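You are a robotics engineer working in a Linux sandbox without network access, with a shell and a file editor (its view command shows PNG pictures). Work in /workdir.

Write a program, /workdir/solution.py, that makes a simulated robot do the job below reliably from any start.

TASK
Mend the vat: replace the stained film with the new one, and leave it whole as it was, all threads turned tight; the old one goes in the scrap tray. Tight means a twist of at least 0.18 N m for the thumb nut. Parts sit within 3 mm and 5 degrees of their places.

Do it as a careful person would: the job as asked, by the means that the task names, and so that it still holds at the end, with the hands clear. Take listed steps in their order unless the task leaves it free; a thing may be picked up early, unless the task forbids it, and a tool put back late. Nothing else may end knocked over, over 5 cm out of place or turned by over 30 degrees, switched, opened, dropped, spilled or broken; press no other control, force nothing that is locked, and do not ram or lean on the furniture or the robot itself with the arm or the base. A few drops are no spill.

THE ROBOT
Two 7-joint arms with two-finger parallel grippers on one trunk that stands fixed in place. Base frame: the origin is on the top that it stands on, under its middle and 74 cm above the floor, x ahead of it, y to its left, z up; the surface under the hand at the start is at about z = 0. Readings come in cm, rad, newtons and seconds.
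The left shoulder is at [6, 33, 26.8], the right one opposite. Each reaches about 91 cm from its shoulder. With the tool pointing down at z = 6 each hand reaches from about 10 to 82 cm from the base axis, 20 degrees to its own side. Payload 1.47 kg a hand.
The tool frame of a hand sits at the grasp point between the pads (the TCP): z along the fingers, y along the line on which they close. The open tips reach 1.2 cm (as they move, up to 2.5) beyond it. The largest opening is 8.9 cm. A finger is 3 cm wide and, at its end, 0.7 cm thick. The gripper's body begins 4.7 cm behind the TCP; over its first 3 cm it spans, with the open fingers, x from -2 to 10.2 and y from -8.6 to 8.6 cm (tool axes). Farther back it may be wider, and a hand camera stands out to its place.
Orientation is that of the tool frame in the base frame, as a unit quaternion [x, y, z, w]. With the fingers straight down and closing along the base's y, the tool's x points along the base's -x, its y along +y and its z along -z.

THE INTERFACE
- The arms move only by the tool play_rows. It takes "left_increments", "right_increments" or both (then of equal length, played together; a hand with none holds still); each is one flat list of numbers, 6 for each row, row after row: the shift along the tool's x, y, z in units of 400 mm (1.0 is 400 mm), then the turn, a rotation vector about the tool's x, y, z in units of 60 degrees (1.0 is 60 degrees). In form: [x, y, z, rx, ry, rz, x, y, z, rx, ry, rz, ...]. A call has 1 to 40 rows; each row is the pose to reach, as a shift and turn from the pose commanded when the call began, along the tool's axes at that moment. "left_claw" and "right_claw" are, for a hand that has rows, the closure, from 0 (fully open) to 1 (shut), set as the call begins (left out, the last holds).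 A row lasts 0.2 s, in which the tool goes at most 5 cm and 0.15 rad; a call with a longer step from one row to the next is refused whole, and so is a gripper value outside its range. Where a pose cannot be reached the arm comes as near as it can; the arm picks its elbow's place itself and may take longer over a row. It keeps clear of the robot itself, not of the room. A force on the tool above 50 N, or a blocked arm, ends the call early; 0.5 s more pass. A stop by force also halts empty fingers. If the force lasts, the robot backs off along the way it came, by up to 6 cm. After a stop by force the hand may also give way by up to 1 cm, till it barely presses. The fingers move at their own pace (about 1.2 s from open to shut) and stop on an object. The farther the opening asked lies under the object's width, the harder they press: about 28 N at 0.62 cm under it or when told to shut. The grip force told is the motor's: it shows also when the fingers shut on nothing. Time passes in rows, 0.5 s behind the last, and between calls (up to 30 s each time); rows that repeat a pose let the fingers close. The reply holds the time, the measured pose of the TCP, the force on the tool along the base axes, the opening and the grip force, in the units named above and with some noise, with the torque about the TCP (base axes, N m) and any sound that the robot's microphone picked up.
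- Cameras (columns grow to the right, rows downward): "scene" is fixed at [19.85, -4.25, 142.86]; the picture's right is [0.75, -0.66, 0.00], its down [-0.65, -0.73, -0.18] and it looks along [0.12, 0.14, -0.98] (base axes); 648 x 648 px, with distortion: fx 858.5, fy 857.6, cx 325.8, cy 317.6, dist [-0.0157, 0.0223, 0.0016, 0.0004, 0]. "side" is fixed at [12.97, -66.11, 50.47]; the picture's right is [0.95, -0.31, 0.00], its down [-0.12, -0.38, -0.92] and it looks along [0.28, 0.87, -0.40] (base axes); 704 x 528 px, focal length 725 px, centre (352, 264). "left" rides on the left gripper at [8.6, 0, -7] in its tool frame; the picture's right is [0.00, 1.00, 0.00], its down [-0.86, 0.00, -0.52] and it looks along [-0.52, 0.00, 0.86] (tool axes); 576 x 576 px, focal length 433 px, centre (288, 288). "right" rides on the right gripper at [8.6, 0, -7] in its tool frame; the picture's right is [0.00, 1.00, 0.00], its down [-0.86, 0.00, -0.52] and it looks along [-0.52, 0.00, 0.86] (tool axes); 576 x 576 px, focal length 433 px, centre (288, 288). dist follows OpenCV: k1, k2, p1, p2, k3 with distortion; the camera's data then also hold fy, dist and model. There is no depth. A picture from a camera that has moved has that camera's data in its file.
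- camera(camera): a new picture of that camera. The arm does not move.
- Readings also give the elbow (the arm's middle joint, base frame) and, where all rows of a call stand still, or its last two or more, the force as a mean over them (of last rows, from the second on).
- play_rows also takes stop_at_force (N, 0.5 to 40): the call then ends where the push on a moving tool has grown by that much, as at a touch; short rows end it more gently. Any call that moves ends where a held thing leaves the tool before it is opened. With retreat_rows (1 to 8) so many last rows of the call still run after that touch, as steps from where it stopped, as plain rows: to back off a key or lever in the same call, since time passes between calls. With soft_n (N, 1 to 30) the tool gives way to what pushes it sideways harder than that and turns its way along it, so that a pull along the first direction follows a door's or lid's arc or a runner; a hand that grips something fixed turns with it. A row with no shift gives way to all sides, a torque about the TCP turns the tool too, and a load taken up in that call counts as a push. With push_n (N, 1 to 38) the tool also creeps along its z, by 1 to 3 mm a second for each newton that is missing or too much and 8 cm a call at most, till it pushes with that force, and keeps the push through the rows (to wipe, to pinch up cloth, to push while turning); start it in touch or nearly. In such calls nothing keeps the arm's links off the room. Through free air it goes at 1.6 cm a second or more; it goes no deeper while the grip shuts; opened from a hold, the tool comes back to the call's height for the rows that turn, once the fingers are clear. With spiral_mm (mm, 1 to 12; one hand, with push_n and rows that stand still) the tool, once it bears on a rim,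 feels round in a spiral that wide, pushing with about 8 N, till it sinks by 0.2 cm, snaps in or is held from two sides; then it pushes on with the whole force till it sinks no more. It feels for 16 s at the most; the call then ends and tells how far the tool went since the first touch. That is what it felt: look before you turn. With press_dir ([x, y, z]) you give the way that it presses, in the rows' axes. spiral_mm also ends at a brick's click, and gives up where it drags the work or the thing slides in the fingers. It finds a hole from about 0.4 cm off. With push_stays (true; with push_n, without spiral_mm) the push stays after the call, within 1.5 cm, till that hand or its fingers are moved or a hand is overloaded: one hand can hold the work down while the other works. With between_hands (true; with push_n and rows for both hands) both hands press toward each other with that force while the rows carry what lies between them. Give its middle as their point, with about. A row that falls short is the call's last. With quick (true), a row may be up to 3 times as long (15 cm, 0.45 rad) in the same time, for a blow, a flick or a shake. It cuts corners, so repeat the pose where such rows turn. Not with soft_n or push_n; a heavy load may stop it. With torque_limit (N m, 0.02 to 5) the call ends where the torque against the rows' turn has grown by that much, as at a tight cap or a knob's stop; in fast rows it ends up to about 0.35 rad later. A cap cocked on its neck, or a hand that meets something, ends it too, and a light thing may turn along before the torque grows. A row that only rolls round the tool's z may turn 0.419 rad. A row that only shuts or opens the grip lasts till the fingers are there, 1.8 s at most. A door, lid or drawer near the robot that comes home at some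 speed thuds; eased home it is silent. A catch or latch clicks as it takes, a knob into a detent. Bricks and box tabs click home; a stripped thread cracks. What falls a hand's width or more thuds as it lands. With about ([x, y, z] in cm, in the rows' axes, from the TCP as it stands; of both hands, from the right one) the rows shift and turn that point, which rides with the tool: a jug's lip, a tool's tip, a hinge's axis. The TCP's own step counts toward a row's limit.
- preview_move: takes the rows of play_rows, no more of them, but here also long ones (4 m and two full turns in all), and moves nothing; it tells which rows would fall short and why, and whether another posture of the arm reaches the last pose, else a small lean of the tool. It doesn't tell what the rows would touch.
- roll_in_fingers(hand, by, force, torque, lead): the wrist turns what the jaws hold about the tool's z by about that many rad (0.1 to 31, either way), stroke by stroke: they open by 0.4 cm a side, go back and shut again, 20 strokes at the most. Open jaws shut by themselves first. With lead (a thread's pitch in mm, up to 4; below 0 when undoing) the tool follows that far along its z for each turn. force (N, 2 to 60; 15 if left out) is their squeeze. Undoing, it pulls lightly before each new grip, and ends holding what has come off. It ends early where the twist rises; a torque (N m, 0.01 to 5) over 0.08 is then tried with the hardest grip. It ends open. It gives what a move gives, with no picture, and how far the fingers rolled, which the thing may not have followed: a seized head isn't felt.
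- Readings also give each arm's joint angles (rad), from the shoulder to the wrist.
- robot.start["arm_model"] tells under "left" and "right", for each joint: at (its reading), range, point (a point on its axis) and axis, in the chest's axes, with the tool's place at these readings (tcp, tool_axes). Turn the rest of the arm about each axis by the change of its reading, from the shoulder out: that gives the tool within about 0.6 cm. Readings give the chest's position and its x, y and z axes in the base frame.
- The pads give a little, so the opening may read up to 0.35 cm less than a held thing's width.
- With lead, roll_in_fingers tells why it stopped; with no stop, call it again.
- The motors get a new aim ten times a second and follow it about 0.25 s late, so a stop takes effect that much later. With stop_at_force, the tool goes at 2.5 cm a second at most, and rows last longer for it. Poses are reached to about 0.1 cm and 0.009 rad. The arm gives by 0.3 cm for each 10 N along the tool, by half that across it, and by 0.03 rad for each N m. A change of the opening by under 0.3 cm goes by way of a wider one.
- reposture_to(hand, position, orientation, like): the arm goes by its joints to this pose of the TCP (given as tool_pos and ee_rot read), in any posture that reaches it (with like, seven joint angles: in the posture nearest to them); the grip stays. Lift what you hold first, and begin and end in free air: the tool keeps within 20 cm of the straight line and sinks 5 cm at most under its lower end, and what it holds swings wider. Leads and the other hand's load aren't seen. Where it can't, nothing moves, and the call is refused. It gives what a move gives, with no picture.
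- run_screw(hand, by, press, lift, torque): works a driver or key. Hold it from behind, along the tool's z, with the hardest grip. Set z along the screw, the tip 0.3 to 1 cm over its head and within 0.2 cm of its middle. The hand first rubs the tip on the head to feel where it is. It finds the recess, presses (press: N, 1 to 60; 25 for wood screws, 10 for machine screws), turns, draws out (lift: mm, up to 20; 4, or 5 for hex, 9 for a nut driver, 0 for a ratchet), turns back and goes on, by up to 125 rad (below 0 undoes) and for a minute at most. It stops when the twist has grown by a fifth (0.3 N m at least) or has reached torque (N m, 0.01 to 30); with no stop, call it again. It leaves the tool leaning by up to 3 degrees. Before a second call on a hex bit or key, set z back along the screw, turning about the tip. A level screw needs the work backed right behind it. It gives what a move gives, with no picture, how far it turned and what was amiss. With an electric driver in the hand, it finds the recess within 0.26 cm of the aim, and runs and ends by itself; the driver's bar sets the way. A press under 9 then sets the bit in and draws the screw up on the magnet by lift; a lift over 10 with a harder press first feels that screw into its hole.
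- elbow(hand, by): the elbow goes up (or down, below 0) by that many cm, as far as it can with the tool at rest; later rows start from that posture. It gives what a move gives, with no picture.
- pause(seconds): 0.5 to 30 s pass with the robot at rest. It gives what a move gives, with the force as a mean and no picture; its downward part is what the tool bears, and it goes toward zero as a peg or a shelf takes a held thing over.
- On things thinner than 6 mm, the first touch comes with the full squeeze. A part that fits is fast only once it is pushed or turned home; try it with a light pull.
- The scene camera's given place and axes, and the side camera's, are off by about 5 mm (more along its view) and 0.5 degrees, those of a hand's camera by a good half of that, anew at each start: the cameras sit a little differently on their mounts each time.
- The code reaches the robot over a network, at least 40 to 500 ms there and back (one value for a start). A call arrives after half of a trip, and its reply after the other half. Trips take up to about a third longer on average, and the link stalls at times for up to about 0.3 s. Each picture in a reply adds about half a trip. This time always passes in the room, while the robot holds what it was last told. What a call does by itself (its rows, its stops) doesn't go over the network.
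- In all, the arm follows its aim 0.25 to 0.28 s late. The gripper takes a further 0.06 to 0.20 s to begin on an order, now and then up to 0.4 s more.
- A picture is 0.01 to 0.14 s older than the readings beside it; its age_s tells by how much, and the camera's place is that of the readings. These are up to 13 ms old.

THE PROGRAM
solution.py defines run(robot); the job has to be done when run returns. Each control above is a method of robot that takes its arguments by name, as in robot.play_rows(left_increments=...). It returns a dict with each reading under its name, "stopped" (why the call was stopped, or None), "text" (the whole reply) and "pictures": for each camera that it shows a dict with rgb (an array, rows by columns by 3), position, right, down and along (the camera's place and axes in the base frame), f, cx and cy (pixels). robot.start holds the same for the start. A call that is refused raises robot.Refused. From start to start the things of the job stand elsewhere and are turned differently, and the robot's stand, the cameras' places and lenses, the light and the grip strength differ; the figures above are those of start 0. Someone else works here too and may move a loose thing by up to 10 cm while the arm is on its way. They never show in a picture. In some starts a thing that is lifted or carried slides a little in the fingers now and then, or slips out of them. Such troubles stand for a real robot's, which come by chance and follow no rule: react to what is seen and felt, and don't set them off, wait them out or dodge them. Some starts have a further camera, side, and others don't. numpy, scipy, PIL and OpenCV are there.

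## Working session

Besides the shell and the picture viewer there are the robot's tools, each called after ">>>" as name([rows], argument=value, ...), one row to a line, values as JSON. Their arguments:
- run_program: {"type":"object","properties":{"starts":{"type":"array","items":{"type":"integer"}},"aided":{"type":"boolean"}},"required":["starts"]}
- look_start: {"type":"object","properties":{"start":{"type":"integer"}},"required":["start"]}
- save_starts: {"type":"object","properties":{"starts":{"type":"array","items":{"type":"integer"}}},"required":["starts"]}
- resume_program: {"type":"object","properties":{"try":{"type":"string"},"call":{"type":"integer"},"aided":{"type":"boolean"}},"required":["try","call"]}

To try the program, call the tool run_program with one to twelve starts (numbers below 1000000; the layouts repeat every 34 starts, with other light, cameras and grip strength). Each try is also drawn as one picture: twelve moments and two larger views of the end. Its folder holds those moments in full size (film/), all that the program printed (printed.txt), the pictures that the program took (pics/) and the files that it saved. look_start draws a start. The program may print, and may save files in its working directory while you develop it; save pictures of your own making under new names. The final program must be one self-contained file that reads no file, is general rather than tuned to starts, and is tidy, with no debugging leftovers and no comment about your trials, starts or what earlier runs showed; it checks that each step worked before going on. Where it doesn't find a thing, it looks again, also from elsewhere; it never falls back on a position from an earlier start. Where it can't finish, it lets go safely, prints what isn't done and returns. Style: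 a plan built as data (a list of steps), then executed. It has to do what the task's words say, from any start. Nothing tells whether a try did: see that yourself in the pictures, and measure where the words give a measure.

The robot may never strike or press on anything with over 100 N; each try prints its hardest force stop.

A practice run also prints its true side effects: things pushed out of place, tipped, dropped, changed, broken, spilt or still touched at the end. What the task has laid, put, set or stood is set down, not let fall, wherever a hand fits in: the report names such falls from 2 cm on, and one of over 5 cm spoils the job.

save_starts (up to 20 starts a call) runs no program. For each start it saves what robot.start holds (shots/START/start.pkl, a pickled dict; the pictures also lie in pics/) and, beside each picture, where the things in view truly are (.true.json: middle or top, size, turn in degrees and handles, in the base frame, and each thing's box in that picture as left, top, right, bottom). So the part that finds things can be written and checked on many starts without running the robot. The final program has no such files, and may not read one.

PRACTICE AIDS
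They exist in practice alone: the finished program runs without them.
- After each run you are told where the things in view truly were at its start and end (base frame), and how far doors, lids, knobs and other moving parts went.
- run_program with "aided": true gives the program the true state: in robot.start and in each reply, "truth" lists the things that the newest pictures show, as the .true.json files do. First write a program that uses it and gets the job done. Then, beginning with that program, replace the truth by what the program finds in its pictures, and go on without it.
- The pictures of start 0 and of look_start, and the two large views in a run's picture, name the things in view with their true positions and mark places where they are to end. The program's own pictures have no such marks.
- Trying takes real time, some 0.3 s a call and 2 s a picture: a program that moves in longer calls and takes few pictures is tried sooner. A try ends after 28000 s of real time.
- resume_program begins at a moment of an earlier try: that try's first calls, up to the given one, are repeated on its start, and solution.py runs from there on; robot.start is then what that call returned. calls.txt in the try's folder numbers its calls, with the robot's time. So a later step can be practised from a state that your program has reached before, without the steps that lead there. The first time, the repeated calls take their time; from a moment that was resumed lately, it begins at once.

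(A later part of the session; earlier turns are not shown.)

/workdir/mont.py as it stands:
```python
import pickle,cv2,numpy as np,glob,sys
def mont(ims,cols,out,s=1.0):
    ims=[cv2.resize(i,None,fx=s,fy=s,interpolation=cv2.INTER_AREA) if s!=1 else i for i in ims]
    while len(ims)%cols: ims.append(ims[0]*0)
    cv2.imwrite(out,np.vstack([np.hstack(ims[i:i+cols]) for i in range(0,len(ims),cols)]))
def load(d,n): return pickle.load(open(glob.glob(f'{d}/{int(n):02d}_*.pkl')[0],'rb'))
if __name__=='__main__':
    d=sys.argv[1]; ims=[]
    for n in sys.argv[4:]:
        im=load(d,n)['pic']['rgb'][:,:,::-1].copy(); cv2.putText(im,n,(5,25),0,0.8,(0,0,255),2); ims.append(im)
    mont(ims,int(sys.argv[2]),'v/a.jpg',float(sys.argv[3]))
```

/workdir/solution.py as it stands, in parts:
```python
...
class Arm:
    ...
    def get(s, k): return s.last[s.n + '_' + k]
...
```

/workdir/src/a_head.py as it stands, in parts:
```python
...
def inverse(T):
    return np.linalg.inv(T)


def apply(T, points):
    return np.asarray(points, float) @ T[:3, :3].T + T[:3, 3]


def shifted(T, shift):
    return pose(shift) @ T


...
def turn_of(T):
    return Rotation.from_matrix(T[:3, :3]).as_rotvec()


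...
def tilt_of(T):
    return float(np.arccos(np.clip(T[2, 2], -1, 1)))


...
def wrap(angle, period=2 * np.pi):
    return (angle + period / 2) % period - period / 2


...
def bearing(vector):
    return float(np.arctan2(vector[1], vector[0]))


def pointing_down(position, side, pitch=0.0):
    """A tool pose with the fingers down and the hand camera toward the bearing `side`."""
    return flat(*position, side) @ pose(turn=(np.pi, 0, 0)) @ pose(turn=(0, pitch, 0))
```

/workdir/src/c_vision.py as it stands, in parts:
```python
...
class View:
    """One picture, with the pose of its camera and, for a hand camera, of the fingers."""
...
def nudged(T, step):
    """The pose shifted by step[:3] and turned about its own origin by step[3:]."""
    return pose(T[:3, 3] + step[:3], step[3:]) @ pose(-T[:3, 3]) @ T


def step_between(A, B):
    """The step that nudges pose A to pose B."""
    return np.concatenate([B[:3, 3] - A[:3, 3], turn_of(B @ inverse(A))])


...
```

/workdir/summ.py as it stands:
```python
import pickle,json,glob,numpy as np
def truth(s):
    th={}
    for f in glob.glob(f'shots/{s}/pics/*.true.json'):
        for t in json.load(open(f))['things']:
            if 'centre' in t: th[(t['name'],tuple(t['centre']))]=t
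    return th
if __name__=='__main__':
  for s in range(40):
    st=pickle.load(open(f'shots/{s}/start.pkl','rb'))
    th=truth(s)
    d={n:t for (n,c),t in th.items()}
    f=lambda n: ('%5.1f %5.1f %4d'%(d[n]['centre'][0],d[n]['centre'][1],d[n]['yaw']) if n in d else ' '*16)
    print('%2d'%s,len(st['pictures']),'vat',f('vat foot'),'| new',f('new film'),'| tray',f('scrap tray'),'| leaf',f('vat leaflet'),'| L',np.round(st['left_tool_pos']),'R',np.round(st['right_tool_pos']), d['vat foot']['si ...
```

```bash
cd /workdir; python3 summ.py; cat e5.py; cat e6.py; python3 -c "
import pickle
st=pickle.load(open('shots/32/start.pkl','rb'))
for k,v in st.items():
    if k=='pictures':
        for c,p in v.items(): print(c,{a:(b if a!='rgb' else b.shape) for a,b in p.items()})
    else: print(k,v)
"
```

```text
 0 4 vat  15.3  13.7  -59 | new  36.1  -1.7   18 | tray  34.6  44.5    0 | leaf  62.1   2.9  -91 | L [28. 42. 30.] R [39.  6. 28.] [20.6, 10.4, 5.0] [20.6, 9.2, 2.6]
 1 4 vat  22.6 -10.2 -124 | new  29.3 -40.0   -4 | tray  34.6  14.5    0 | leaf  53.1 -24.5  -95 | L [38.  9. 34.] R [ 35. -18.  34.] [20.6, 10.4, 5.0] [20.6, 9.2, 2.6]
 2 4 vat  15.9 -15.1  -41 | new  34.4 -38.8   14 | tray  34.6  14.5    0 | leaf  62.1  -5.9  -94 | L [39. -4. 30.] R [ 43. -45.  28.] [20.6, 10.4, 5.0] [20.6, 9.2, 2.6]
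 3 4 vat  20.8 -14.5 -110 | new  33.7 -43.0   11 | tray  34.6   9.5    0 | leaf  56.8 -21.7  -92 | L [46. -0. 24.] R [ 42. -41.  28.] [20.6, 10.4, 5.0] [20.6, 9.2, 2.6]
 4 4 vat  21.2 -10.2 -113 | new  29.8 -30.2   10 | tray  24.6  14.5    0 | leaf  53.3 -17.2  -88 | L [46.  8. 27.] R [ 40. -23.  29.] [20.6, 10.4, 5.0] [20.6, 9.2, 2.6]
 5 4 vat  31.8   1.9 -110 | new  21.8 -18.9  -14 | tray  34.6  24.5    0 | leaf  58.8  -8.6  -86 | L [47. 31. 26.] R [39. -5. 33.] [20.6, 10.4, 5.0] [20.6, 9.2, 2.6]
 6 4 vat  16.1  -6.0  -73 | new  38.6 -31.4   11 | tray  34.6  19.5    0 | leaf  62.1 -10.6  -90 | L [42. 20. 32.] R [ 44. -15.  26.] [20.6, 10.4, 5.0] [20.6, 9.2, 2.6]
 7 4 vat  21.2  -7.4  -83 | new  24.0 -36.9    9 | tray  34.6  14.5    0 | leaf  58.3 -19.2  -80 | L [42. 19. 27.] R [ 43. -17.  26.] [20.6, 10.4, 5.0] [20.6, 9.2, 2.6]
 8 4 vat  26.0 -16.6 -125 | new  22.4 -42.1   10 | tray  24.6  14.5    0 | leaf  50.4 -12.6  -93 | L [46.  6. 26.] R [ 42. -41.  24.] [20.6, 10.4, 5.0] [20.6, 9.2, 2.6]
 9 4 vat  18.9 -10.9  -78 | new  31.8 -22.1   29 | tray  34.6  24.5    0 | leaf  59.7  -8.7  -88 | L [37. 13. 34.] R [ 44. -23.  24.] [20.6, 10.4, 5.0] [20.6, 9.2, 2.6]
10 4 vat  22.0 -17.7 -115 | new  34.0 -39.6   12 | tray  34.6  14.5    0 | leaf  59.1 -21.5  -91 | L [56.  3. 28.] R [ 35. -30.  33.] [20.6, 10.4, 5.0] [20.6, 9.2, 2.6]
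11 4 vat  21.3  -6.9 -143 | new  24.9 -34.5   -1 | tray  34.6  14.5    0 | leaf  57.5 -22.6  -72 | L [42. 19. 28.] R [ 40. -23.  27.] [20.6, 10.4, 5.0] [20.6, 9.2, 2.6]
12 4 vat  23.7  -9.4  -50 | new  39.5 -41.1   -4 | tray  34.6  14.5    0 | leaf  62.5  -6.6  -91 | L [37. 13. 34.] R [ 41. -21.  28.] [20.6, 10.4, 5.0] [20.6, 9.2, 2.6]
13 4 vat  18.2   0.6 -110 | new  20.0 -17.5  -14 | tray  34.6  34.5    0 | leaf  51.3  -3.9  -94 | L [36. 36. 35.] R [46. -2. 31.] [20.6, 10.4, 5.0] [20.6, 9.2, 2.6]
14 4 vat  31.1 -17.7 -113 | new  25.8 -33.1  -19 | tray  34.6   9.5    0 | leaf  59.2 -24.5  -99 | L [46.  3. 26.] R [ 36. -29.  34.] [20.6, 10.4, 5.0] [20.6, 9.2, 2.6]
15 4 vat  18.3 -15.2 -112 | new  23.9 -28.8   27 | tray  34.6  24.5    0 | leaf  55.2 -11.8  -86 | L [38.  8. 29.] R [ 39. -25.  30.] [20.6, 10.4, 5.0] [20.6, 9.2, 2.6]
16 4 vat  14.4  -8.7  -93 | new  25.8 -29.8  -11 | tray  34.6  19.5    0 | leaf  58.1 -16.9 -102 | L [44. 14. 24.] R [ 43. -27.  34.] [20.6, 10.4, 5.0] [20.6, 9.2, 2.6]
17 4 vat  21.6 -10.1  -51 | new  39.1 -36.4   -5 | tray  34.6  14.5    0 | leaf  62.8 -22.7  -92 | L [46.  8. 27.] R [ 49. -29.  26.] [20.6, 10.4, 5.0] [20.6, 9.2, 2.6]
18 4 vat  21.6 -17.4  -71 | new  38.9 -33.2   -5 | tray                  | leaf  58.4   2.8  -83 | L [50.  4. 27.] R [ 42. -48.  25.] [20.6, 10.4, 5.0] [20.6, 9.2, 2.6]
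19 4 vat  30.9 -20.1  -77 | new  38.3 -41.8  -20 | tray  34.6  14.5    0 | leaf  62.5 -12.9  -92 | L [46.  0. 25.] R [ 43. -49.  31.] [20.6, 10.4, 5.0] [20.6, 9.2, 2.6]
20 4 vat  29.1 -20.1 -121 | new  22.2 -41.9    7 | tray                  | leaf  57.6 -22.9  -99 | L [39.  3. 31.] R [ 45. -48.  24.] [20.6, 10.4, 5.0] [20.6, 9.2, 2.6]
21 4 vat  33.2   9.5 -141 | new  22.7 -16.1  -10 | tray  34.6  34.5    0 | leaf  58.7  -0.7  -84 | L [41. 46. 30.] R [46.  4. 25.] [20.6, 10.4, 5.0] [20.6, 9.2, 2.6]
22 4 vat  18.4 -10.9  -76 | new  23.4 -37.5  -13 | tray  29.6  14.5    0 | leaf  57.7 -18.9  -91 | L [46.  8. 26.] R [ 40. -24.  33.] [20.6, 10.4, 5.0] [20.6, 9.2, 2.6]
23 4 vat  23.6 -10.6 -134 | new  23.3 -25.9  -20 | tray  34.6  14.5    0 | leaf  61.9  -7.7  -92 | L [38. 10. 31.] R [ 41. -28.  26.] [20.6, 10.4, 5.0] [20.6, 9.2, 2.6]
24 4 vat  18.7  -8.8  -43 | new  39.4 -38.3    6 | tray  34.6  19.5    0 | leaf  62.8  -1.1  -88 | L [36. 14. 33.] R [ 43. -18.  24.] [20.6, 10.4, 5.0] [20.6, 9.2, 2.6]
25 4 vat  16.5 -10.3  -67 | new  31.7 -34.4   12 | tray  34.6  14.5    0 | leaf  59.0 -19.4 -102 | L [44. 13. 25.] R [ 38. -27.  34.] [20.6, 10.4, 5.0] [20.6, 9.2, 2.6]
26 4 vat  17.2 -10.6  -16 | new  37.9 -10.1   22 | tray  38.6  13.7  -84 | leaf  61.3   1.7  -92 | L [39.  7. 28.] R [ 40. -31.  28.] [20.6, 10.4, 5.0] [20.6, 9.2, 2.6]
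27 4 vat  20.4 -14.4  -64 | new  25.5 -30.9   11 | tray  34.6  14.5    0 | leaf  59.6  -7.9  -92 | L [59. 10. 27.] R [ 38. -26.  35.] [20.6, 10.4, 5.0] [20.6, 9.2, 2.6]
28 4 vat  30.3 -19.8  -64 | new  36.6 -34.1   17 | tray  34.6  14.5    0 | leaf  61.6 -14.1  -83 | L [57.  1. 24.] R [ 50. -42.  32.] [20.6, 10.4, 5.0] [20.6, 9.2, 2.6]
29 4 vat  30.7  -3.4  -66 | new  35.3 -27.9    0 | tray  34.6  24.5    0 | leaf  63.0 -12.9  -89 | L [43. 28. 25.] R [ 45. -11.  26.] [20.6, 10.4, 5.0] [20.6, 9.2, 2.6]
30 4 vat  20.3 -14.7 -122 | new  27.2 -43.7   17 | tray  29.6   9.5    0 | leaf  56.5 -13.3  -89 | L [39.  5. 28.] R [ 41. -46.  25.] [20.6, 10.4, 5.0] [20.6, 9.2, 2.6]
31 4 vat  16.5 -13.0  -36 | new  36.6 -40.6   11 | tray  34.6  14.5    0 | leaf                  | L [46.  7. 22.] R [ 25. -68.  25.] [20.6, 10.4, 5.0] [20.6, 9.2, 2.6]
32 4 vat  34.0  -8.3  -82 | new  37.0 -33.1  -16 | tray  34.6  19.5    0 | leaf  60.9  -3.8  -94 | L [35. 17. 32.] R [ 44. -15.  26.] [20.6, 10.4, 5.0] [20.6, 9.2, 2.6]
33 4 vat  15.6 -10.6 -119 | new  24.0 -32.1   -8 | tray  34.6  14.5    0 | leaf  55.6 -19.8  -94 | L [39.  4. 33.] R [ 36. -29.  34.] [20.6, 10.4, 5.0] [20.6, 9.2, 2.6]
34 4 vat  15.3  13.7  -59 | new  36.1  -1.7   18 | tray  34.6  44.5    0 | leaf  62.1   2.9  -91 | L [41. 49. 25.] R [39.  5. 32.] [20.6, 10.4, 5.0] [20.6, 9.2, 2.6]
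35 4 vat  22.7 -10.2 -124 | new  29.3 -40.0   -4 | tray  34.6  14.5    0 | leaf  53.1 -24.5  -95 | L [38. 10. 29.] R [ 42. -26.  33.] [20.6, 10.4, 5.0] [20.6, 9.2, 2.6]
36 4 vat  15.9 -15.1  -41 | new  34.4 -38.8   14 | tray                  | leaf  62.1  -5.9  -94 | L [46. -2. 25.] R [ 42. -49.  25.] [20.6, 10.4, 5.0] [20.6, 9.2, 2.6]
37 4 vat  20.8 -14.4 -110 | new  33.7 -43.0   11 | tray  34.6   9.5    0 | leaf  56.8 -21.7  -92 | L [46.  6. 25.] R [ 37. -28.  34.] [20.6, 10.4, 5.0] [20.6, 9.2, 2.6]
38 4 vat  21.2 -10.2 -113 | new  29.7 -30.2   10 | tray  24.6  14.5    0 | leaf  53.3 -17.2  -88 | L [39.  6. 33.] R [ 35. -18.  34.] [20.6, 10.4, 5.0] [20.6, 9.2, 2.6]
39 4 vat  31.8   1.9 -110 | new  21.8 -18.9  -14 | tray  34.6  24.5    0 | leaf  58.8  -8.6  -86 | L [42. 36. 29.] R [46. -7. 24.] [20.6, 10.4, 5.0] [20.6, 9.2, 2.6]
def short(r):
    return ' | '.join(l for l in r['text'].split('\n') if not l.startswith(('left_','chest','right_elbow')))
N = [0]
def snap(A, tag):
    N[0] += 1
    r = A.r.camera(camera=A.n)
    pickle.dump(dict(pic=r['pictures'][A.n], p=A.get('tool_pos'), q=A.get('ee_rot'), op=A.get('opening'), truth=r.get('truth')), open('%02d_%s.pkl' % (N[0], tag), 'wb'))
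    A.T = {}
    for t in r['truth']:
        if 'centre' in t: A.T.setdefault(t['name'], []).append(t)
    print('snap', N[0], tag, [(t['name'], t['centre'], t['yaw'], t['tilt']) for t in r['truth'] if 'centre' in t and t['name'] in ('vat foot', 'thumb nut', 'vat wall', 'seal frame', 'stained film', 'new film')])
def fine(A, p, R, n=2, **kw):
    for i in range(n): A.move(p, R, hold=1, show=(i == n - 1), **kw)
def roll(A, ang, claw, wait=2, lead=0.0, **kw):
    n = int(np.ceil(abs(ang) / 0.41))
    rows = [[0] * 6] * wait + [[0, 0, lead * ang / 6.283 * i / n / 40, 0, 0, ang * i / n / (np.pi / 3)] for i in range(1, n + 1)]
    A.last = A.r.play_rows(right_increments=[float(v) for r in rows for v in r], right_claw=claw, **kw); A.sync(); A.show('roll %.2f' % ang)
def run(robot):
    T = robot.start['truth']
    vat = thing(T, 'vat foot')[0]; c = np.array(vat['centre']); yaw = vat['yaw']
    A = Arm(robot, 'right'); L = Arm(robot, 'left')
    L.move([20, 55, 32], down(0))
    def view(target, yawd, dist, pitch, name):
        R = down(yawd, pitch)
        along = R.apply([-0.5184, 0, 0.8551]); cam = np.array(target) - along * dist
        p = cam - R.apply([8.6, 0, -7])
        A.move(p, R, hold=2, show=False)
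        snap(A, name)
    c[2] = 3
    view(c, 8, 26, 10, 'cal'); view(c, -82, 28, 0, 'cal'); view(c, -82, 22, 31, 'cal'); view(c, -172, 26, 10, 'cal'); view(c, -250, 30, 10, 'cal'); view(c, -172, 36, 31, 'cal')
    spots = [[20, -8, 0], [20, -14, 0]]
    for k in (1, 0):
        A.move([c[0] - 3, c[1], 18], down(-172), claw=0.55); snap(A, 'vat')
        n = np.array(sorted([t for t in A.T['thumb nut'] if t['centre'][2] > 4], key=lambda t: -t['centre'][1])[0 if k == 0 else -1]['centre'])
        A.move([n[0], n[1], 11], down(-172), show=False); snap(A, 'overnut')
        fine(A, [n[0], n[1], 8.1], down(-172)); snap(A, 'atnut')
        if k == 1:
            roll(A, 0.0001, 1.0, wait=4); snap(A, 'nutheld')
            for j in range(6):
                rows = [0, 0, 0, 0, 0, 0.03 / 1.047] * 3
                A.last = robot.play_rows(right_increments=rows); A.sync(); A.show('tight', None); print(A.last.get('right_mean force'))
            snap(A, 'twisted')
            roll(A, -0.18, 1.0, wait=0)
            roll(A, 0.0001, 0.55, wait=3); snap(A, 'twisted2')
        for j in range(7):
            j7 = A.get('joint angles')[6]
            roll(A, 2.7 - j7, 0.55, wait=2)
            try: roll(A, -5.4, 0.8, wait=3, lead=0.1)
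            except robot.Refused as e:
                print('refused', e); roll(A, -5.4, 0.8, wait=3)
            snap(A, 'stroke')
        A.move(A.p + [0, 0, 2.5], step=0.3, stop_at_force=3); snap(A, 'nutup')
        s = spots[k]
        A.move(A.p + [0, 0, 1.5]); A.move([s[0], s[1], A.p[2]], down(-60))
        A.move([s[0], s[1], 5.6]); A.move([s[0], s[1], 3.5], step=0.15, stop_at_force=2); snap(A, 'nutdown')
        A.move(A.p, claw=0.5, hold=3); A.move(A.p + [0, 0, 10]); snap(A, 'nutparked')
    for name, top, half, spot, syaw in (('vat wall', 5.3, 4.2, [44, -12], -90), ('seal frame', 2.7, 4.2, [14, 10], -90), ('stained film', 1.8, 4.3, [34.6, 19.5], 0)):
        view(c, -82, 26, 10, name[:4] + 'on'); view(c, -172, 26, 10, name[:4] + 'on')
        t = A.T[name][0]; a = np.radians(t['yaw']); u = np.array([np.cos(a), np.sin(a), 0]); v = np.array([-u[1], u[0], 0])
        g = np.array(t['centre']) - half * v + 1.8 * u
        R = down(t['yaw'] - 180)
        tipz = top - (1.5 if name == 'vat wall' else 0.7)
        A.move([g[0], g[1], 11], R, claw=0.72, show=False); snap(A, 'overbar')
        fine(A, [g[0], g[1], tipz + 3.2], R)
        A.move([g[0], g[1], tipz + 2.53], R, step=0.15, stop_at_force=3)
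        A.move(A.p, claw=1.0, hold=5); snap(A, name[:4] + 'held')
        up = 5.7 - (top - (2.6 if name == 'vat wall' else 0.9))
        A.move(A.p + [0, 0, up], step=0.5, stop_at_force=8); snap(A, name[:4] + 'lifted')
        print(short(robot.pause(seconds=2)))
        R2 = down(syaw - 180 if syaw else -180)
        off = R2.apply(R.inv().apply(g - np.array(t['centre'])))
        A.move([spot[0] + off[0], spot[1] + off[1], A.p[2]], R2); snap(A, name[:4] + 'carried')
        A.move(A.p - [0, 0, 4.5]); A.move(A.p - [0, 0, 2], step=0.15, stop_at_force=2)
        A.move(A.p, claw=0.72, hold=3); A.move(A.p + [0, 0, 13]); snap(A, name[:4] + 'parked')
        view([spot[0], spot[1], 0], -172, 30, 10, name[:4] + 'parked')
    view(c, -82, 26, 10, 'foot'); view(c, -172, 26, 10, 'foot'); view(c + [1, -8, 0], -172, 16, -15, 'foot'); view(c, -172, 22, 31, 'foot')
    t = thing(T, 'new film')[0]
    A.move([34, -25, 22], down(-196)); view(t['centre'], -196, 26, 10, 'new')
    a = np.radians(t['yaw']); u = np.array([np.cos(a), np.sin(a), 0]); v = np.array([-u[1], u[0], 0])
    g = np.array(t['centre']) - 4.3 * v + 1.8 * u; R = down(t['yaw'] - 180)
    A.move([g[0], g[1], 8], R, claw=0.72); snap(A, 'overbar')
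    fine(A, [g[0], g[1], 3.5], R); A.move([g[0], g[1], 2.0], R, step=0.1, stop_at_force=2)
    A.move([g[0], g[1], 2.75], R)
    A.move(A.p, claw=1.0, hold=5); snap(A, 'newheld')
    A.move(A.p + [0, 0, 5.7]); snap(A, 'newlifted')
    f = thing(T, 'vat foot')[0]; R2 = down(f['yaw'] - 180); off = R2.apply(R.inv().apply(g - np.array(t['centre'])))
    A.move([c[0] + off[0], c[1] + off[1], A.p[2]], R2, hold=2); snap(A, 'newhover')
    A.move(A.p + [0, 0, 4], hold=2); snap(A, 'newhover')
    A.move(A.p + [0, -4, 0], hold=2); snap(A, 'newhover')
    snap(A, 'end'); r = robot.camera(camera='scene'); pickle.dump(dict(pic=r['pictures']['scene'], truth=r['truth']), open('scene.pkl', 'wb'))
def run(robot):
    A = Arm(robot, 'right')
    def tr():
        T = robot.camera(camera='right')['truth']
        return [(t['centre'][2], t['yaw']) for t in T if t['name'] in ('vat foot', 'thumb nut')][::2]
    def play(rows, **kw):
        A.last = robot.play_rows(right_increments=[float(v) for r in rows for v in r], **kw); A.sync()
    def rep(tag):
        r = A.last; print(tag, 't', r['t'], 'Tz', r['right_torque'][2], 'F', r['right_ft_force'], 'J7', r['right_joint angles'][6], str(r['stopped'])[:60], [l for l in r['text'].split('\n') if 'sound' in l or 'rolled' in l], tr())
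    for lim in (0.08, 0.12, 0.16, 0.2, 0.25, 0.3):
        play([[0] * 6] * 4, right_claw=1.0)
        play([[0, 0, 0, 0, 0, 0.02 * i / 1.047] for i in range(1, 31)], torque_limit=lim); rep('slow %.2f' % lim)
        play([[0] * 6] * 3, right_claw=0.55)
    play([[0] * 6] * 4, right_claw=1.0)
    play([[0, 0, 0, 0, 0, -0.2 * i / 1.047] for i in range(1, 6)]); rep('back')
    for tq in (0.18, 0.25, 0.3, 0.4, 0.5, 0.65, 0.9):
        A.last = robot.roll_in_fingers(hand='right', by=2, force=20, torque=tq, lead=1.0); rep('roll %.2f' % tq)
stopped None
text t: 0.0
left_tool_pos: [35.32, 16.9, 32.33]
left_ee_rot: [0.0, 1.0, 0.0, 0.0]
left_ft_force: [0.3, 0.1, 0.3]
left_torque: [0.0, 0.0, 0.02]
left_opening: 8.9
left_gripper_force: 0.0
left_joint angles: [1.077, -0.555, -0.435, 2.224, -0.225, 1.435, -2.409]
left_elbow: [2.28, 43.94, 54.05]
right_tool_pos: [43.77, -15.06, 25.54]
right_ee_rot: [0.0, 1.0, 0.0, 0.0]
right_ft_force: [0.3, 0.3, 0.0]
right_torque: [-0.01, 0.01, -0.04]
right_opening: 8.88
right_gripper_force: 0.1
right_joint angles: [1.457, -0.325, -0.911, 2.155, -0.274, 1.203, -2.47]
right_elbow: [9.36, -39.9, 55.52]
chest position: [-0.01, 0.0, 26.8]
chest axes: [[1.0, 0.0004, 0.0], [-0.0004, 1.0, 0.0], [0.0, 0.0, 1.0]]
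t 0.0
left_tool_pos [35.32, 16.9, 32.33]
left_ee_rot [0.0, 1.0, 0.0, 0.0]
left_ft_force [0.3, 0.1, 0.3]
left_torque [0.0, 0.0, 0.02]
left_opening 8.9
left_gripper_force 0.0
left_joint angles [1.077, -0.555, -0.435, 2.224, -0.225, 1.435, -2.409]
left_elbow [2.28, 43.94, 54.05]
right_tool_pos [43.77, -15.06, 25.54]
right_ee_rot [0.0, 1.0, 0.0, 0.0]
right_ft_force [0.3, 0.3, 0.0]
right_torque [-0.01, 0.01, -0.04]
right_opening 8.88
right_gripper_force 0.1
right_joint angles [1.457, -0.325, -0.911, 2.155, -0.274, 1.203, -2.47]
right_elbow [9.36, -39.9, 55.52]
chest position [-0.01, 0.0, 26.8]
chest axes [[1.0, 0.0004, 0.0], [-0.0004, 1.0, 0.0], [0.0, 0.0, 1.0]]
scene {'position': array([  0.58, -16.95,  98.77]), 'right': array([ 0.5571, -0.8305,  0.    ]), 'down': array([-0.7693, -0.5161, -0.3766]), 'along': array([ 0.3128,  0.2098, -0.9264]), 'f': 730.8, 'cx': 325.8, 'cy': 317.6, 'fy': 730.0, 'dist': array([-0.0157,  0.0223,  0.0016,  0.0004,  0.    ]), 'model': 'radial', 'age_s': 0.077, 'rgb': (648, 648, 3)}
right {'position': array([ 35.12, -15.06,  32.55]), 'right': array([-1.1e-03,  1.0e+00,  4.0e-04]), 'down': array([8.559e-01, 8.000e-04, 5.171e-01]), 'along': array([ 0.5171,  0.0009, -0.8559]), 'f': 433.0, 'cx': 288.0, 'cy': 288.0, 'age_s': 0.068, 'rgb': (576, 576, 3)}
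left {'position': array([26.77, 16.89, 39.36]), 'right': array([-1.2e-03,  1.0e+00,  1.0e-04]), 'down': array([0.856 , 0.001 , 0.5171]), 'along': array([ 5.171e-01,  7.000e-04, -8.560e-01]), 'f': 433.0, 'cx': 288.0, 'cy': 288.0, 'age_s': 0.067, 'rgb': (576, 576, 3)}
side {'position': array([  3.03, -86.89,  37.25]), 'right': array([ 0.8967, -0.4427,  0.    ]), 'down': array([-0.1268, -0.2568, -0.9581]), 'along': array([ 0.4242,  0.8591, -0.2864]), 'f': 725.3, 'cx': 352.0, 'cy': 264.0, 'age_s': 0.083, 'rgb': (528, 704, 3)}
arm_model {'left': {'at': [1.07669, -0.55484, -0.43371, 2.22355, -0.2255, 1.43396, -2.40821], 'range': [[-3.05433, 3.05433], [-2.02458, 2.05949], [-3.05433, 3.05433], [-0.05236, 3.15905], [-3.05433, 3.05433], [-1.65806, 3.10669], [-3.05433, 3.05433]], 'point': [[6.0, 33.0, 0.0], [6.0, 33.0, 0.0], [-1.32, 46.59, 24.91], [2.54, 44.07, 27.42], [29.68, 21.97, 30.22], [29.68, 21.97, 30.22], [35.33, 16.88, 20.52]], 'axis': [[0.0, 0.0, -1.0], [0.8804, 0.4742, 0.0], [0.2498, -0.4638, -0.85], [0.6295, 0.7448, -0.2214], [-0.7362, 0.6628, 0.1365], [0.6691, 0.7432, 0.0], [0.0001, -0.0001, 1.0]], 'slides': [False, False, False, False, False, False, False], 'tcp': [35.33, 16.88, 5.54], 'tool_axes': [[-1.0, -0.0004, 0.0001], [-0.0004, 1.0, 0.0001], [-0.0001, 0.0001, -1.0]]}, 'right': {'at': [1.45683, -0.3255, -0.91141, 2.15583, -0.27437, 1.20271, -2.46929], 'range': [[-3.05433, 3.05433], [-2.02458, 2.05949], [-3.05433, 3.05433], [-0.05236, 3.15905], [-3.05433, 3.05433], [-1.65806, 3.10669], [-3.05433, 3.05433]], 'point': [[6.0, -33.0, 0.0], [6.0, -33.0, 0.0], [4.93, -42.31, 27.77], [9.4, -39.75, 28.79], [37.81, -19.81, 23.43], [37.81, -19.81, 23.43], [43.75, -15.08, 13.73]], 'axis': [[0.0, 0.0, 1.0], [-0.9935, 0.1137, 0.0], [-0.0364, -0.3177, 0.9475], [-0.5235, 0.8137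, 0.2527], [0.7298, 0.5813, -0.3599], [-0.6231, 0.7822, -0.0001], [0.0, -0.0001, -1.0]], 'slides': [False, False, False, False, False, False, False], 'tcp': [43.75, -15.08, -1.25], 'tool_axes': [[-1.0, -0.0004, 0.0], [-0.0004, 1.0, -0.0001], [0.0, -0.0001, -1.0]]}}
```

View /workdir/start0/pics/000_scene.png

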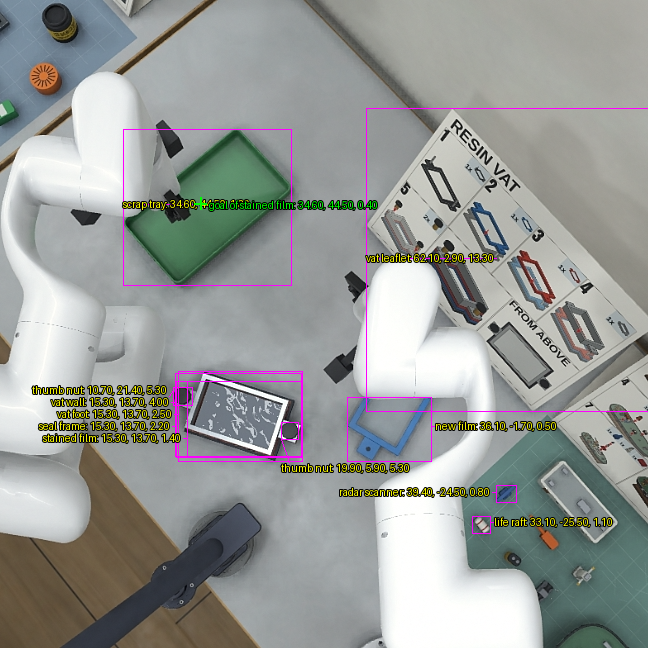

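View /workdir/start0/pics/000_side.png

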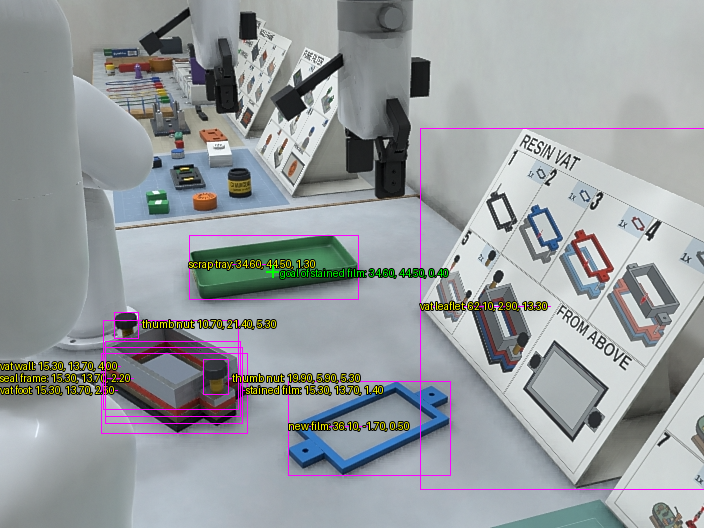

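```bash
cd /workdir; ls runs/007_start32 | head -20 | tr '\n' ' '; ls runs/007_start32 | tail -8 | tr '\n' ' '; echo; ls runs/007_start32/pics | head; cat runs/007_start32/pics/$(ls runs/007_start32/pics | grep json | sed -n 12p); echo; head -30 runs/007_start32/calls.txt | cut -c1-200; cat runs/009_start32/printed.txt | cut -c1-330; python3 -c "
from mont import load
o=load('runs/007_start32',3); print(o['p'],o['q'],{k:v for k,v in o['pic'].items() if k!='rgb'}); print(o['truth'][:3])"; df -h /workdir
```

```text
01_cal.pkl 02_cal.pkl 03_cal.pkl 04_cal.pkl 05_cal.pkl 06_cal.pkl 07_vat.pkl 08_overnut.pkl 09_atnut.pkl 10_nutheld.pkl 11_twisted.pkl 12_twisted2.pkl 13_stroke.pkl 14_stroke.pkl 15_stroke.pkl 16_stroke.pkl 17_stroke.pkl 18_stroke.pkl 19_stroke.pkl 20_nutup.pkl 71_end.pkl calls.txt film film.png pics printed.txt scene.pkl solution.py 
000_left.json
000_left.png
000_right.json
000_right.png
000_scene.json
000_scene.png
000_side.json
000_side.png
003_right.json
003_right.png
{"position": [43.77, -15.98, 17.92], "right": [0.142, -0.9899, -0.0008], "down": [-0.8478, -0.1221, 0.516], "along": [-0.5109, -0.0726, -0.8566], "f": 433.0, "cx": 288.0, "cy": 288.0, "age_s": 0.08}
1 2.9 s play_rows
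2 4.7 s play_rows
3 4.8 s camera
4 8.4 s play_rows
5 8.4 s camera
6 10.5 s play_rows
7 10.6 s camera
8 14.2 s play_rows
9 14.2 s camera
10 17.5 s play_rows
11 17.5 s camera
12 20.8 s play_rows
13 20.8 s camera
14 22.4 s play_rows
15 22.5 s camera
16 23.9 s play_rows
17 23.9 s camera
18 25.0 s play_rows
19 25.9 s play_rows
20 26.0 s camera
21 28.2 s play_rows
22 28.3 s camera
23 30.3 s play_rows
24 31.4 s play_rows
25 32.6 s play_rows
26 33.8 s play_rows
27 35.1 s play_rows
28 36.3 s play_rows
29 36.3 s camera
30 37.2 s play_rows
slow 0.08 t 28.9 Tz -0.1 F [-0.1, 0.4, 0.4] J7 0.435 stopped in row 2 (right hand): the torque grew by the amount [] [(2.5, -82.0), (5.3, -83.0)]
slow 0.12 t 34.1 Tz -0.01 F [-0.6, 1.0, -1.2] J7 0.487 stopped in row 4 (right hand): the torque grew by the amount [] [(2.5, -82.0), (5.3, -86.0)]
slow 0.16 t 40.8 Tz -0.04 F [-0.6, 1.1, -0.6] J7 0.585 stopped in row 7 (right hand): the torque grew by the amount [] [(2.5, -82.0), (5.3, -91.0)]
slow 0.20 t 46.9 Tz 0.0 F [-0.2, 1.0, 0.2] J7 0.658 stopped in row 5 (right hand): the torque grew by the amount [] [(2.5, -82.0), (5.3, -96.0)]
slow 0.25 t 53.1 Tz -0.17 F [-0.5, 0.4, 0.2] J7 0.74 stopped in row 6 (right hand): the torque grew by the amount [] [(2.5, -82.0), (5.3, -100.0)]
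slow 0.30 t 59.1 Tz -0.11 F [-0.8, 0.5, 0.1] J7 0.813 stopped in row 5 (right hand): the torque grew by the amount [] [(2.5, -82.0), (5.3, -104.0)]
back t 64.3 Tz -0.01 F [-0.6, 3.3, 0.9] J7 -0.173 None [] [(2.5, -82.0), (5.4, -47.0)]
roll 0.18 t 78.7 Tz -0.05 F [0.3, -0.5, -0.4] J7 0.017 the twist at the wrist rose to the torque asked for ['fingers rolled: 0.716'] [(2.5, -82.0), (5.3, -99.0)]
roll 0.25 t 91.0 Tz 0.0 F [-0.5, -0.2, 0.5] J7 0.101 the twist at the wrist rose to the torque asked for ['fingers rolled: 0.017'] [(2.5, -82.0), (5.3, -106.0)]
roll 0.30 t 103.3 Tz 0.02 F [0.3, 1.2, -0.2] J7 0.168 the twist at the wrist rose to the torque asked for ['fingers rolled: 0.017'] [(2.5, -82.0), (5.3, -112.0)]
roll 0.40 t 115.7 Tz 0.03 F [-0.4, -0.4, 0.5] J7 0.258 the twist at the wrist rose to the torque asked for ['fingers rolled: 0.017'] [(2.5, -82.0), (5.3, -118.0)]
roll 0.50 t 128.6 Tz -0.02 F [-0.8, 0.6, -0.2] J7 0.545 the twist at the wrist rose to the torque asked for ['fingers rolled: 0.192'] [(2.5, -82.0), (5.3, -121.0)]
roll 0.65 t 137.4 Tz 0.01 F [-0.2, 0.1, 0.2] J7 2.423 None ['fingers rolled: 2.007'] [(2.5, -83.0), (5.3, -126.0)]
roll 0.90 t 162.0 Tz 0.01 F [0.9, -0.7, -0.8] J7 2.306 None ['fingers rolled: 2.007'] [(2.5, -83.0), (5.3, -128.0)]
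[34.5, -11.8, 14.62] [0.633, 0.727, 0.177, -0.2] {'position': array([33.89, -8.04, 25.09]), 'right': array([0.9905, 0.1371, 0.0045]), 'down': array([ 0.137 , -0.9905,  0.0022]), 'along': array([ 0.0047, -0.0016, -1.    ]), 'f': 433.0, 'cx': 288.0, 'cy': 288.0, 'age_s': 0.084}
[{'name': 'vat foot', 'centre': [34.0, -8.3, 2.5], 'size': [20.6, 10.4, 5.0], 'yaw': -82.0, 'tilt': 0, 'foot_top_z': [0.0, 5.0]}, {'name': 'new film', 'centre': [37.0, -33.1, 0.5], 'size': [20.6, 9.6, 0.9], 'yaw': -16.0, 'tilt': 0, 'foot_top_z': [0.0, 0.9]}, {'name': 'seal frame', 'centre': [34.0, -8.3, 2.2], 'size': [20.6, 9.4, 0.9], 'yaw': -82.0, 'tilt': 0, 'foot_top_z': [1.8, 2.7]}]
Filesystem      Size  Used Avail Use% Mounted on
/dev/vda        252G  1.8G   80G   3% /
```

```bash
cd /workdir; grep -n "roll" runs/008_start32/printed.txt runs/006_start32/printed.txt runs/005_start32/printed.txt | cut -c1-420 | head -20; python3 - <<'E'
import pickle,cv2,numpy as np
from mont import mont
ims=[]
for s in range(0,24):
    st=pickle.load(open(f'shots/{s}/start.pkl','rb'))
    ims.append(st['pictures']['scene']['rgb'][:,:,::-1].copy())
mont(ims,6,'v/a.jpg',0.45)
E
```

```text
runs/008_start32/printed.txt:44:fingers rolled: 0.175
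runs/005_start32/printed.txt:1:t: 157.8 | right_tool_pos: [34.83, -17.38, 8.41] | right_ee_rot: [-0.409, 0.912, -0.008, 0.0] | right_ft_force: [-0.3, -0.4, -0.5] | right_mean force: [-0.08, 0.2, -0.1] | right_torque: [0.03, -0.01, -0.03] | right_opening: 4.02 | right_gripper_force: 0.1 | right_joint angles: [1.503, -0.387, -1.059, 2.705, -0.555, 0.714, -3.067] | fingers rolled: -16.406 | strokes: 6
runs/005_start32/printed.txt:3:t: 230.1 | right_tool_pos: [34.7, -17.49, 9.07] | right_ee_rot: [-0.415, 0.91, -0.004, -0.004] | right_ft_force: [-0.4, -0.8, -0.9] | right_torque: [0.02, -0.03, 0.01] | right_opening: 2.69 | right_gripper_force: 28.1 | right_joint angles: [1.592, -0.501, -1.15, 2.688, -0.665, 0.803, -3.002] | fingers rolled: -15.708 | strokes: 6 | stopped: it has come off its thread and is still held
```

View /workdir/v/a.jpg

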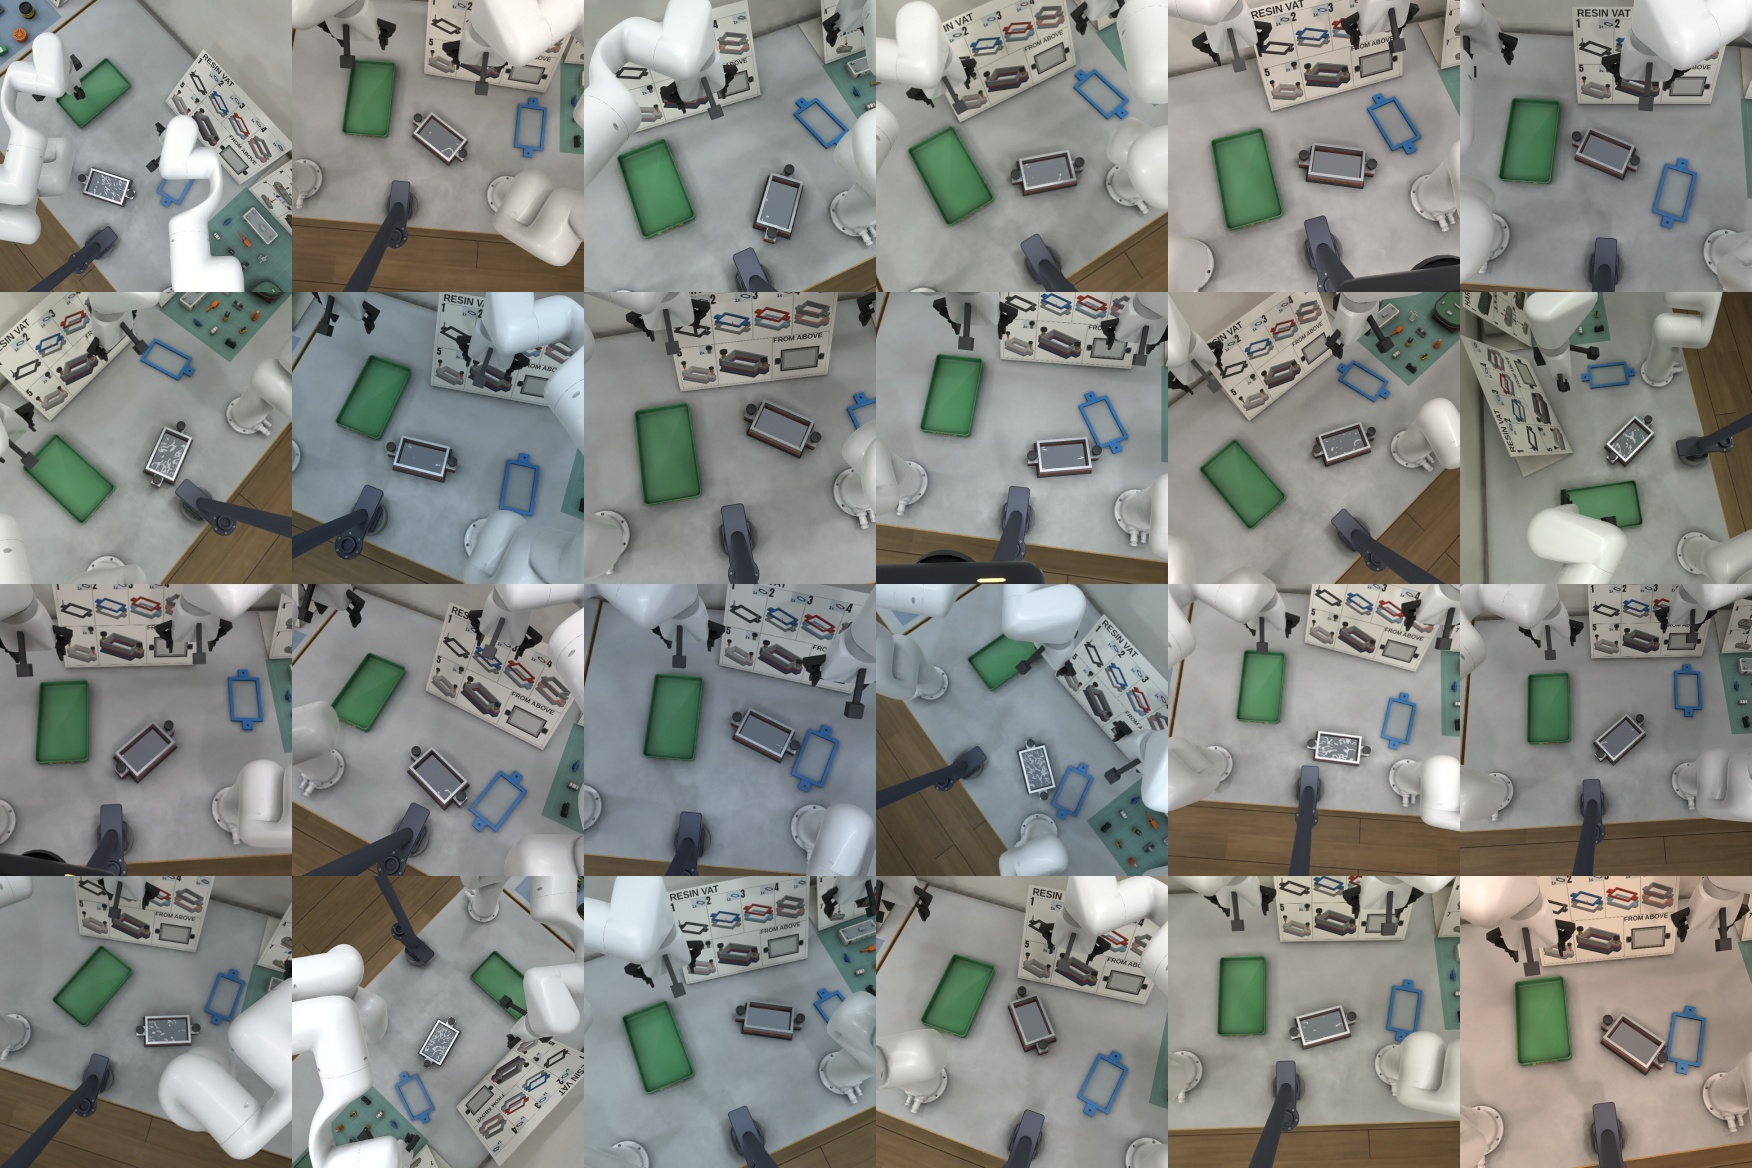

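```bash
cd /workdir; cat > src/e_motion.py <<'E'
# ---------------------------------------------------------------- moving

ROW_SHIFT, ROW_TURN, ROW_ROLL, ROWS_PER_CALL = 4.0, 0.13, 0.41, 23
ROW_UNITS = np.array([40, 40, 40, np.pi / 3, np.pi / 3, np.pi / 3])
WIDEST, WRIST_RANGE, NEAREST, FARTHEST = 8.9, 2.5, 19.0, 68.0
CAMERA_PLACE, CAMERA_SLANT = np.array([8.6, 0, -7.0]), 0.545


class Trouble(Exception):
    """A move or a step has not worked out."""


def side_of(tool):
    """The bearing from the tool's axis toward the hand camera."""
    return bearing(tool[:3, 1]) + np.pi / 2


def straight(A, B, stride=ROW_SHIFT):
    """Poses one row apart that lead from A to B."""
    step = step_between(A, B)
    count = int(np.ceil(max(np.linalg.norm(step[:3]) / stride, np.linalg.norm(step[3:]) / ROW_TURN, 1e-6)))
    return [nudged(A, step * i / count) for i in range(1, count + 1)]


def rows_for(origin, poses):
    steps = [inverse(origin) @ T for T in poses]
    return [float(value) for T in steps for value in np.concatenate([T[:3, 3], turn_of(T)]) / ROW_UNITS]


def viewpoint(target, side, distance, pitch):
    """The tool pose at which the hand camera looks at the target from this bearing and distance."""
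    tool = pointing_down((0, 0, 0), side, pitch)
    along = np.array([-np.sin(CAMERA_SLANT), 0, np.cos(CAMERA_SLANT)])
    return shifted(tool, np.asarray(target, float) - apply(tool, CAMERA_PLACE + distance * along))


class Hand:
    """One arm with its gripper and camera. `readings` is shared by the hands and holds the newest reply."""

    def __init__(self, robot, readings, name):
        self.robot, self.readings, self.name = robot, readings, name
        model = robot.start["arm_model"][name]
        self.base = np.array([*np.add(model["point"][0], readings["chest position"])[:2], 0])
        self.sense = -np.sign(np.dot(model["axis"][6], model["tool_axes"][2]))
        self.mount = None
        self.load = None
        self.grip = None

    def reading(self, key):
        return self.readings[f"{self.name}_{key}"]

    @property
    def pose(self):
        return pose(self.reading("tool_pos"), Rotation.from_quat(self.reading("ee_rot")).as_rotvec())

    @property
    def opening(self):
        return self.reading("opening")

    @property
    def last_joint(self):
        """The last joint's angle, counted the way that bearings grow."""
        return self.sense * self.reading("joint angles")[6]

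    def distance(self, tool):
        return float(np.linalg.norm((tool[:3, 3] - self.base)[:2]))

    def wrist(self, tool, near=0.0):
        """How far the camera is turned from pointing away from the shoulder, which the last joint follows."""
        return near + wrap(side_of(tool) - bearing(tool[:3, 3] - self.base) - near)

    def call(self, control, **arguments):
        """Runs a control of the robot and returns why it stopped, or None."""
        try:
            self.readings.update(getattr(self.robot, control)(**arguments))
        except self.robot.Refused as refusal:
            raise Trouble(f"{control} was refused: {refusal}") from refusal
        return self.readings["stopped"]

    def rows(self, increments, opening=None, **options):
        if opening is not None:
            options[f"{self.name}_claw"] = float(np.clip(1 - opening / WIDEST, 0, 1))
        return self.call("play_rows", **{f"{self.name}_increments": increments}, **options)

    def play(self, poses, opening=None, **options):
        """Plays the poses as rows and returns why they were stopped, or None."""
        origin = self.pose
        for first in range(0, len(poses), ROWS_PER_CALL):
            part = poses[first:first + ROWS_PER_CALL]
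            stopped = self.rows(rows_for(origin, part), opening, **options)
            if stopped:
                return stopped
            origin = part[-1]
        return None

    def follow(self, poses, opening=None):
        """Goes through the poses in free air and makes sure that the hand arrives."""
        stopped = self.play(poses + poses[-1:], opening)
        miss = step_between(self.pose, poses[-1])
        if stopped or np.linalg.norm(miss[:3]) > 1.0 or np.linalg.norm(miss[3:]) > 0.06:
            raise Trouble(f"the {self.name} hand did not arrive: {stopped or 'it fell short'}")

    def move(self, goal, stride=ROW_SHIFT, opening=None):
        self.follow(straight(self.pose, goal, stride), opening)

    def settle(self, goal, tolerance=0.04, lever=8.0):
        """Repeats small moves until points within `lever` of the tool are this near to their places."""
        for _ in range(6):
            self.move(goal, stride=1.5)
            miss = step_between(self.pose, goal)
            if max(np.linalg.norm(miss[:2]), abs(miss[2]) / 2, lever * abs(miss[5])) < tolerance:
                return

    def feel(self, goal, force, stride=0.15):
        """Goes slowly toward the goal and tells whether the hand met something on the way."""
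        return self.play(straight(self.pose, goal, stride), stop_at_force=force) is not None

    def set_opening(self, opening):
        seconds = 0.2 + 1.2 * abs(opening - self.opening) / WIDEST
        self.rows([0.0] * 6 * int(np.ceil(seconds / 0.2)), opening)

    def look(self):
        picture = self.robot.camera(camera=self.name)["pictures"][self.name]
        return View(picture, self.mount, self.pose, self.opening)
E
cat > dbg.py <<'E'


# ---- development only
import pickle as _pk
_N = [0]
_look = Hand.look
def _dlook(self):
    r = self.robot.camera(camera=self.name); pic = r["pictures"][self.name]
    _N[0] += 1
    tr = r.get('truth')
    _pk.dump(dict(pic=pic, p=self.reading('tool_pos'), q=self.reading('ee_rot'), op=self.opening, truth=tr, mount=self.mount, hand=self.name), open('%02d_%s.pkl' % (_N[0], self.name), 'wb'))
    print('  [pic %d %s]' % (_N[0], self.name), '' if not tr else '; '.join('%s %s y%d t%d' % (t['name'].replace('vat ', '').replace(' frame', '').replace('thumb ', ''), ' '.join('%.1f' % c for c in t['centre'][:2] + t['foot_top_z'][:1]), t['yaw'], t['tilt']) for t in tr if 'centre' in t and t['name'] in ('vat foot', 'thumb nut', 'vat wall', 'seal frame', 'stained film', 'new film', 'scrap tray')))
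    return View(pic, self.mount, self.pose, self.opening)
Hand.look = _dlook
_call = Hand.call
def _dcall(self, control, **a):
    s = _call(self, control, **a); r = self.readings; n = self.name; T = self.pose
    opts = {k: (round(v, 2) if isinstance(v, float) else v) for k, v in a.items() if not k.endswith('increments') and k not in ('hand', 'orientation', 'like')}
    snd = [l for l in r['text'].split('\n') if not l.startswith(('left_', 'right_', 'chest', 't:', 'stopped'))]
    print('    %6.1f %s %s%d %s p %s psi %.2f tilt %.2f F %s T %s op %.2f/%d J %s %s %s' % (r['t'], n[0], control[:4], len(a.get(n + '_increments', [])) // 6, opts or '', r[n + '_tool_pos'], np.degrees(wrap(side_of(T))), 180 - np.degrees(tilt_of(T)), r[n + '_ft_force'], r[n + '_torque'], self.opening, r[n + '_gripper_force'], np.round(r[n + '_joint angles'], 1).tolist(), 'STOP ' + s if s else '', snd or ''))
    return s
Hand.call = _dcall
E
cat > e7.py <<'E'
def run(robot):
    rd = dict(robot.start)
    L, R = Hand(robot, rd, 'left'), Hand(robot, rd, 'right')
    print(L.sense, R.sense, L.base, R.base)
    def go(h, goal):
        A = h.pose; w0 = h.wrist(A, h.last_joint); w1 = h.wrist(goal)
        n = int(max(np.linalg.norm(goal[:3,3]-A[:3,3])/3.5, (abs(w1-w0)+1)/0.125))+1
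        lean0 = inverse(pointing_down(A[:3,3], side_of(A))) @ A; lean1 = inverse(pointing_down(goal[:3,3], side_of(goal))) @ goal
        ps = []
        for s in np.linspace(0,1,n+1)[1:]:
            p = A[:3,3]*(1-s)+goal[:3,3]*s
            ps.append(pointing_down(p, bearing(p-h.base)+w0+(w1-w0)*s) @ nudged(lean0, s*step_between(lean0, lean1)))
        h.follow(ps)
    def vp(y): return viewpoint((27, y, 0), 0, 47, 0.2)
    go(L, vp(33)); L.look()
    go(L, pointing_down((22,52,30), 1.0))
    go(R, vp(0)); R.look(); go(R, vp(-33)); R.look()
    r = robot.camera(camera='scene'); _pk.dump(dict(pic=r['pictures']['scene'], truth=r.get('truth')), open('99_scene.pkl','wb'))
E
cat > mk.sh <<'E'
#!/bin/bash
# ./mk.sh            -> final build ; ./mk.sh dbg.py [eN.py] -> development build
python3 - "$@" <<'P'
import glob,sys
parts=[open(f).read().strip('\n') for f in sorted(glob.glob('/workdir/src/[a-z]_*.py'))+['/workdir/'+a for a in sys.argv[1:]]]
open('/workdir/solution.py','w').write('\n\n\n'.join(parts)+'\n')
P
python3 -m py_compile /workdir/solution.py
E
./mk.sh dbg.py e7.py; python3 -c "
import pickle,numpy as np
st=pickle.load(open('shots/32/start.pkl','rb'))
print(st['arm_model']['left']['tool_axes'])"
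```

```text
[[-1.0, -0.0004, 0.0001], [-0.0004, 1.0, 0.0001], [-0.0001, 0.0001, -1.0]]
```

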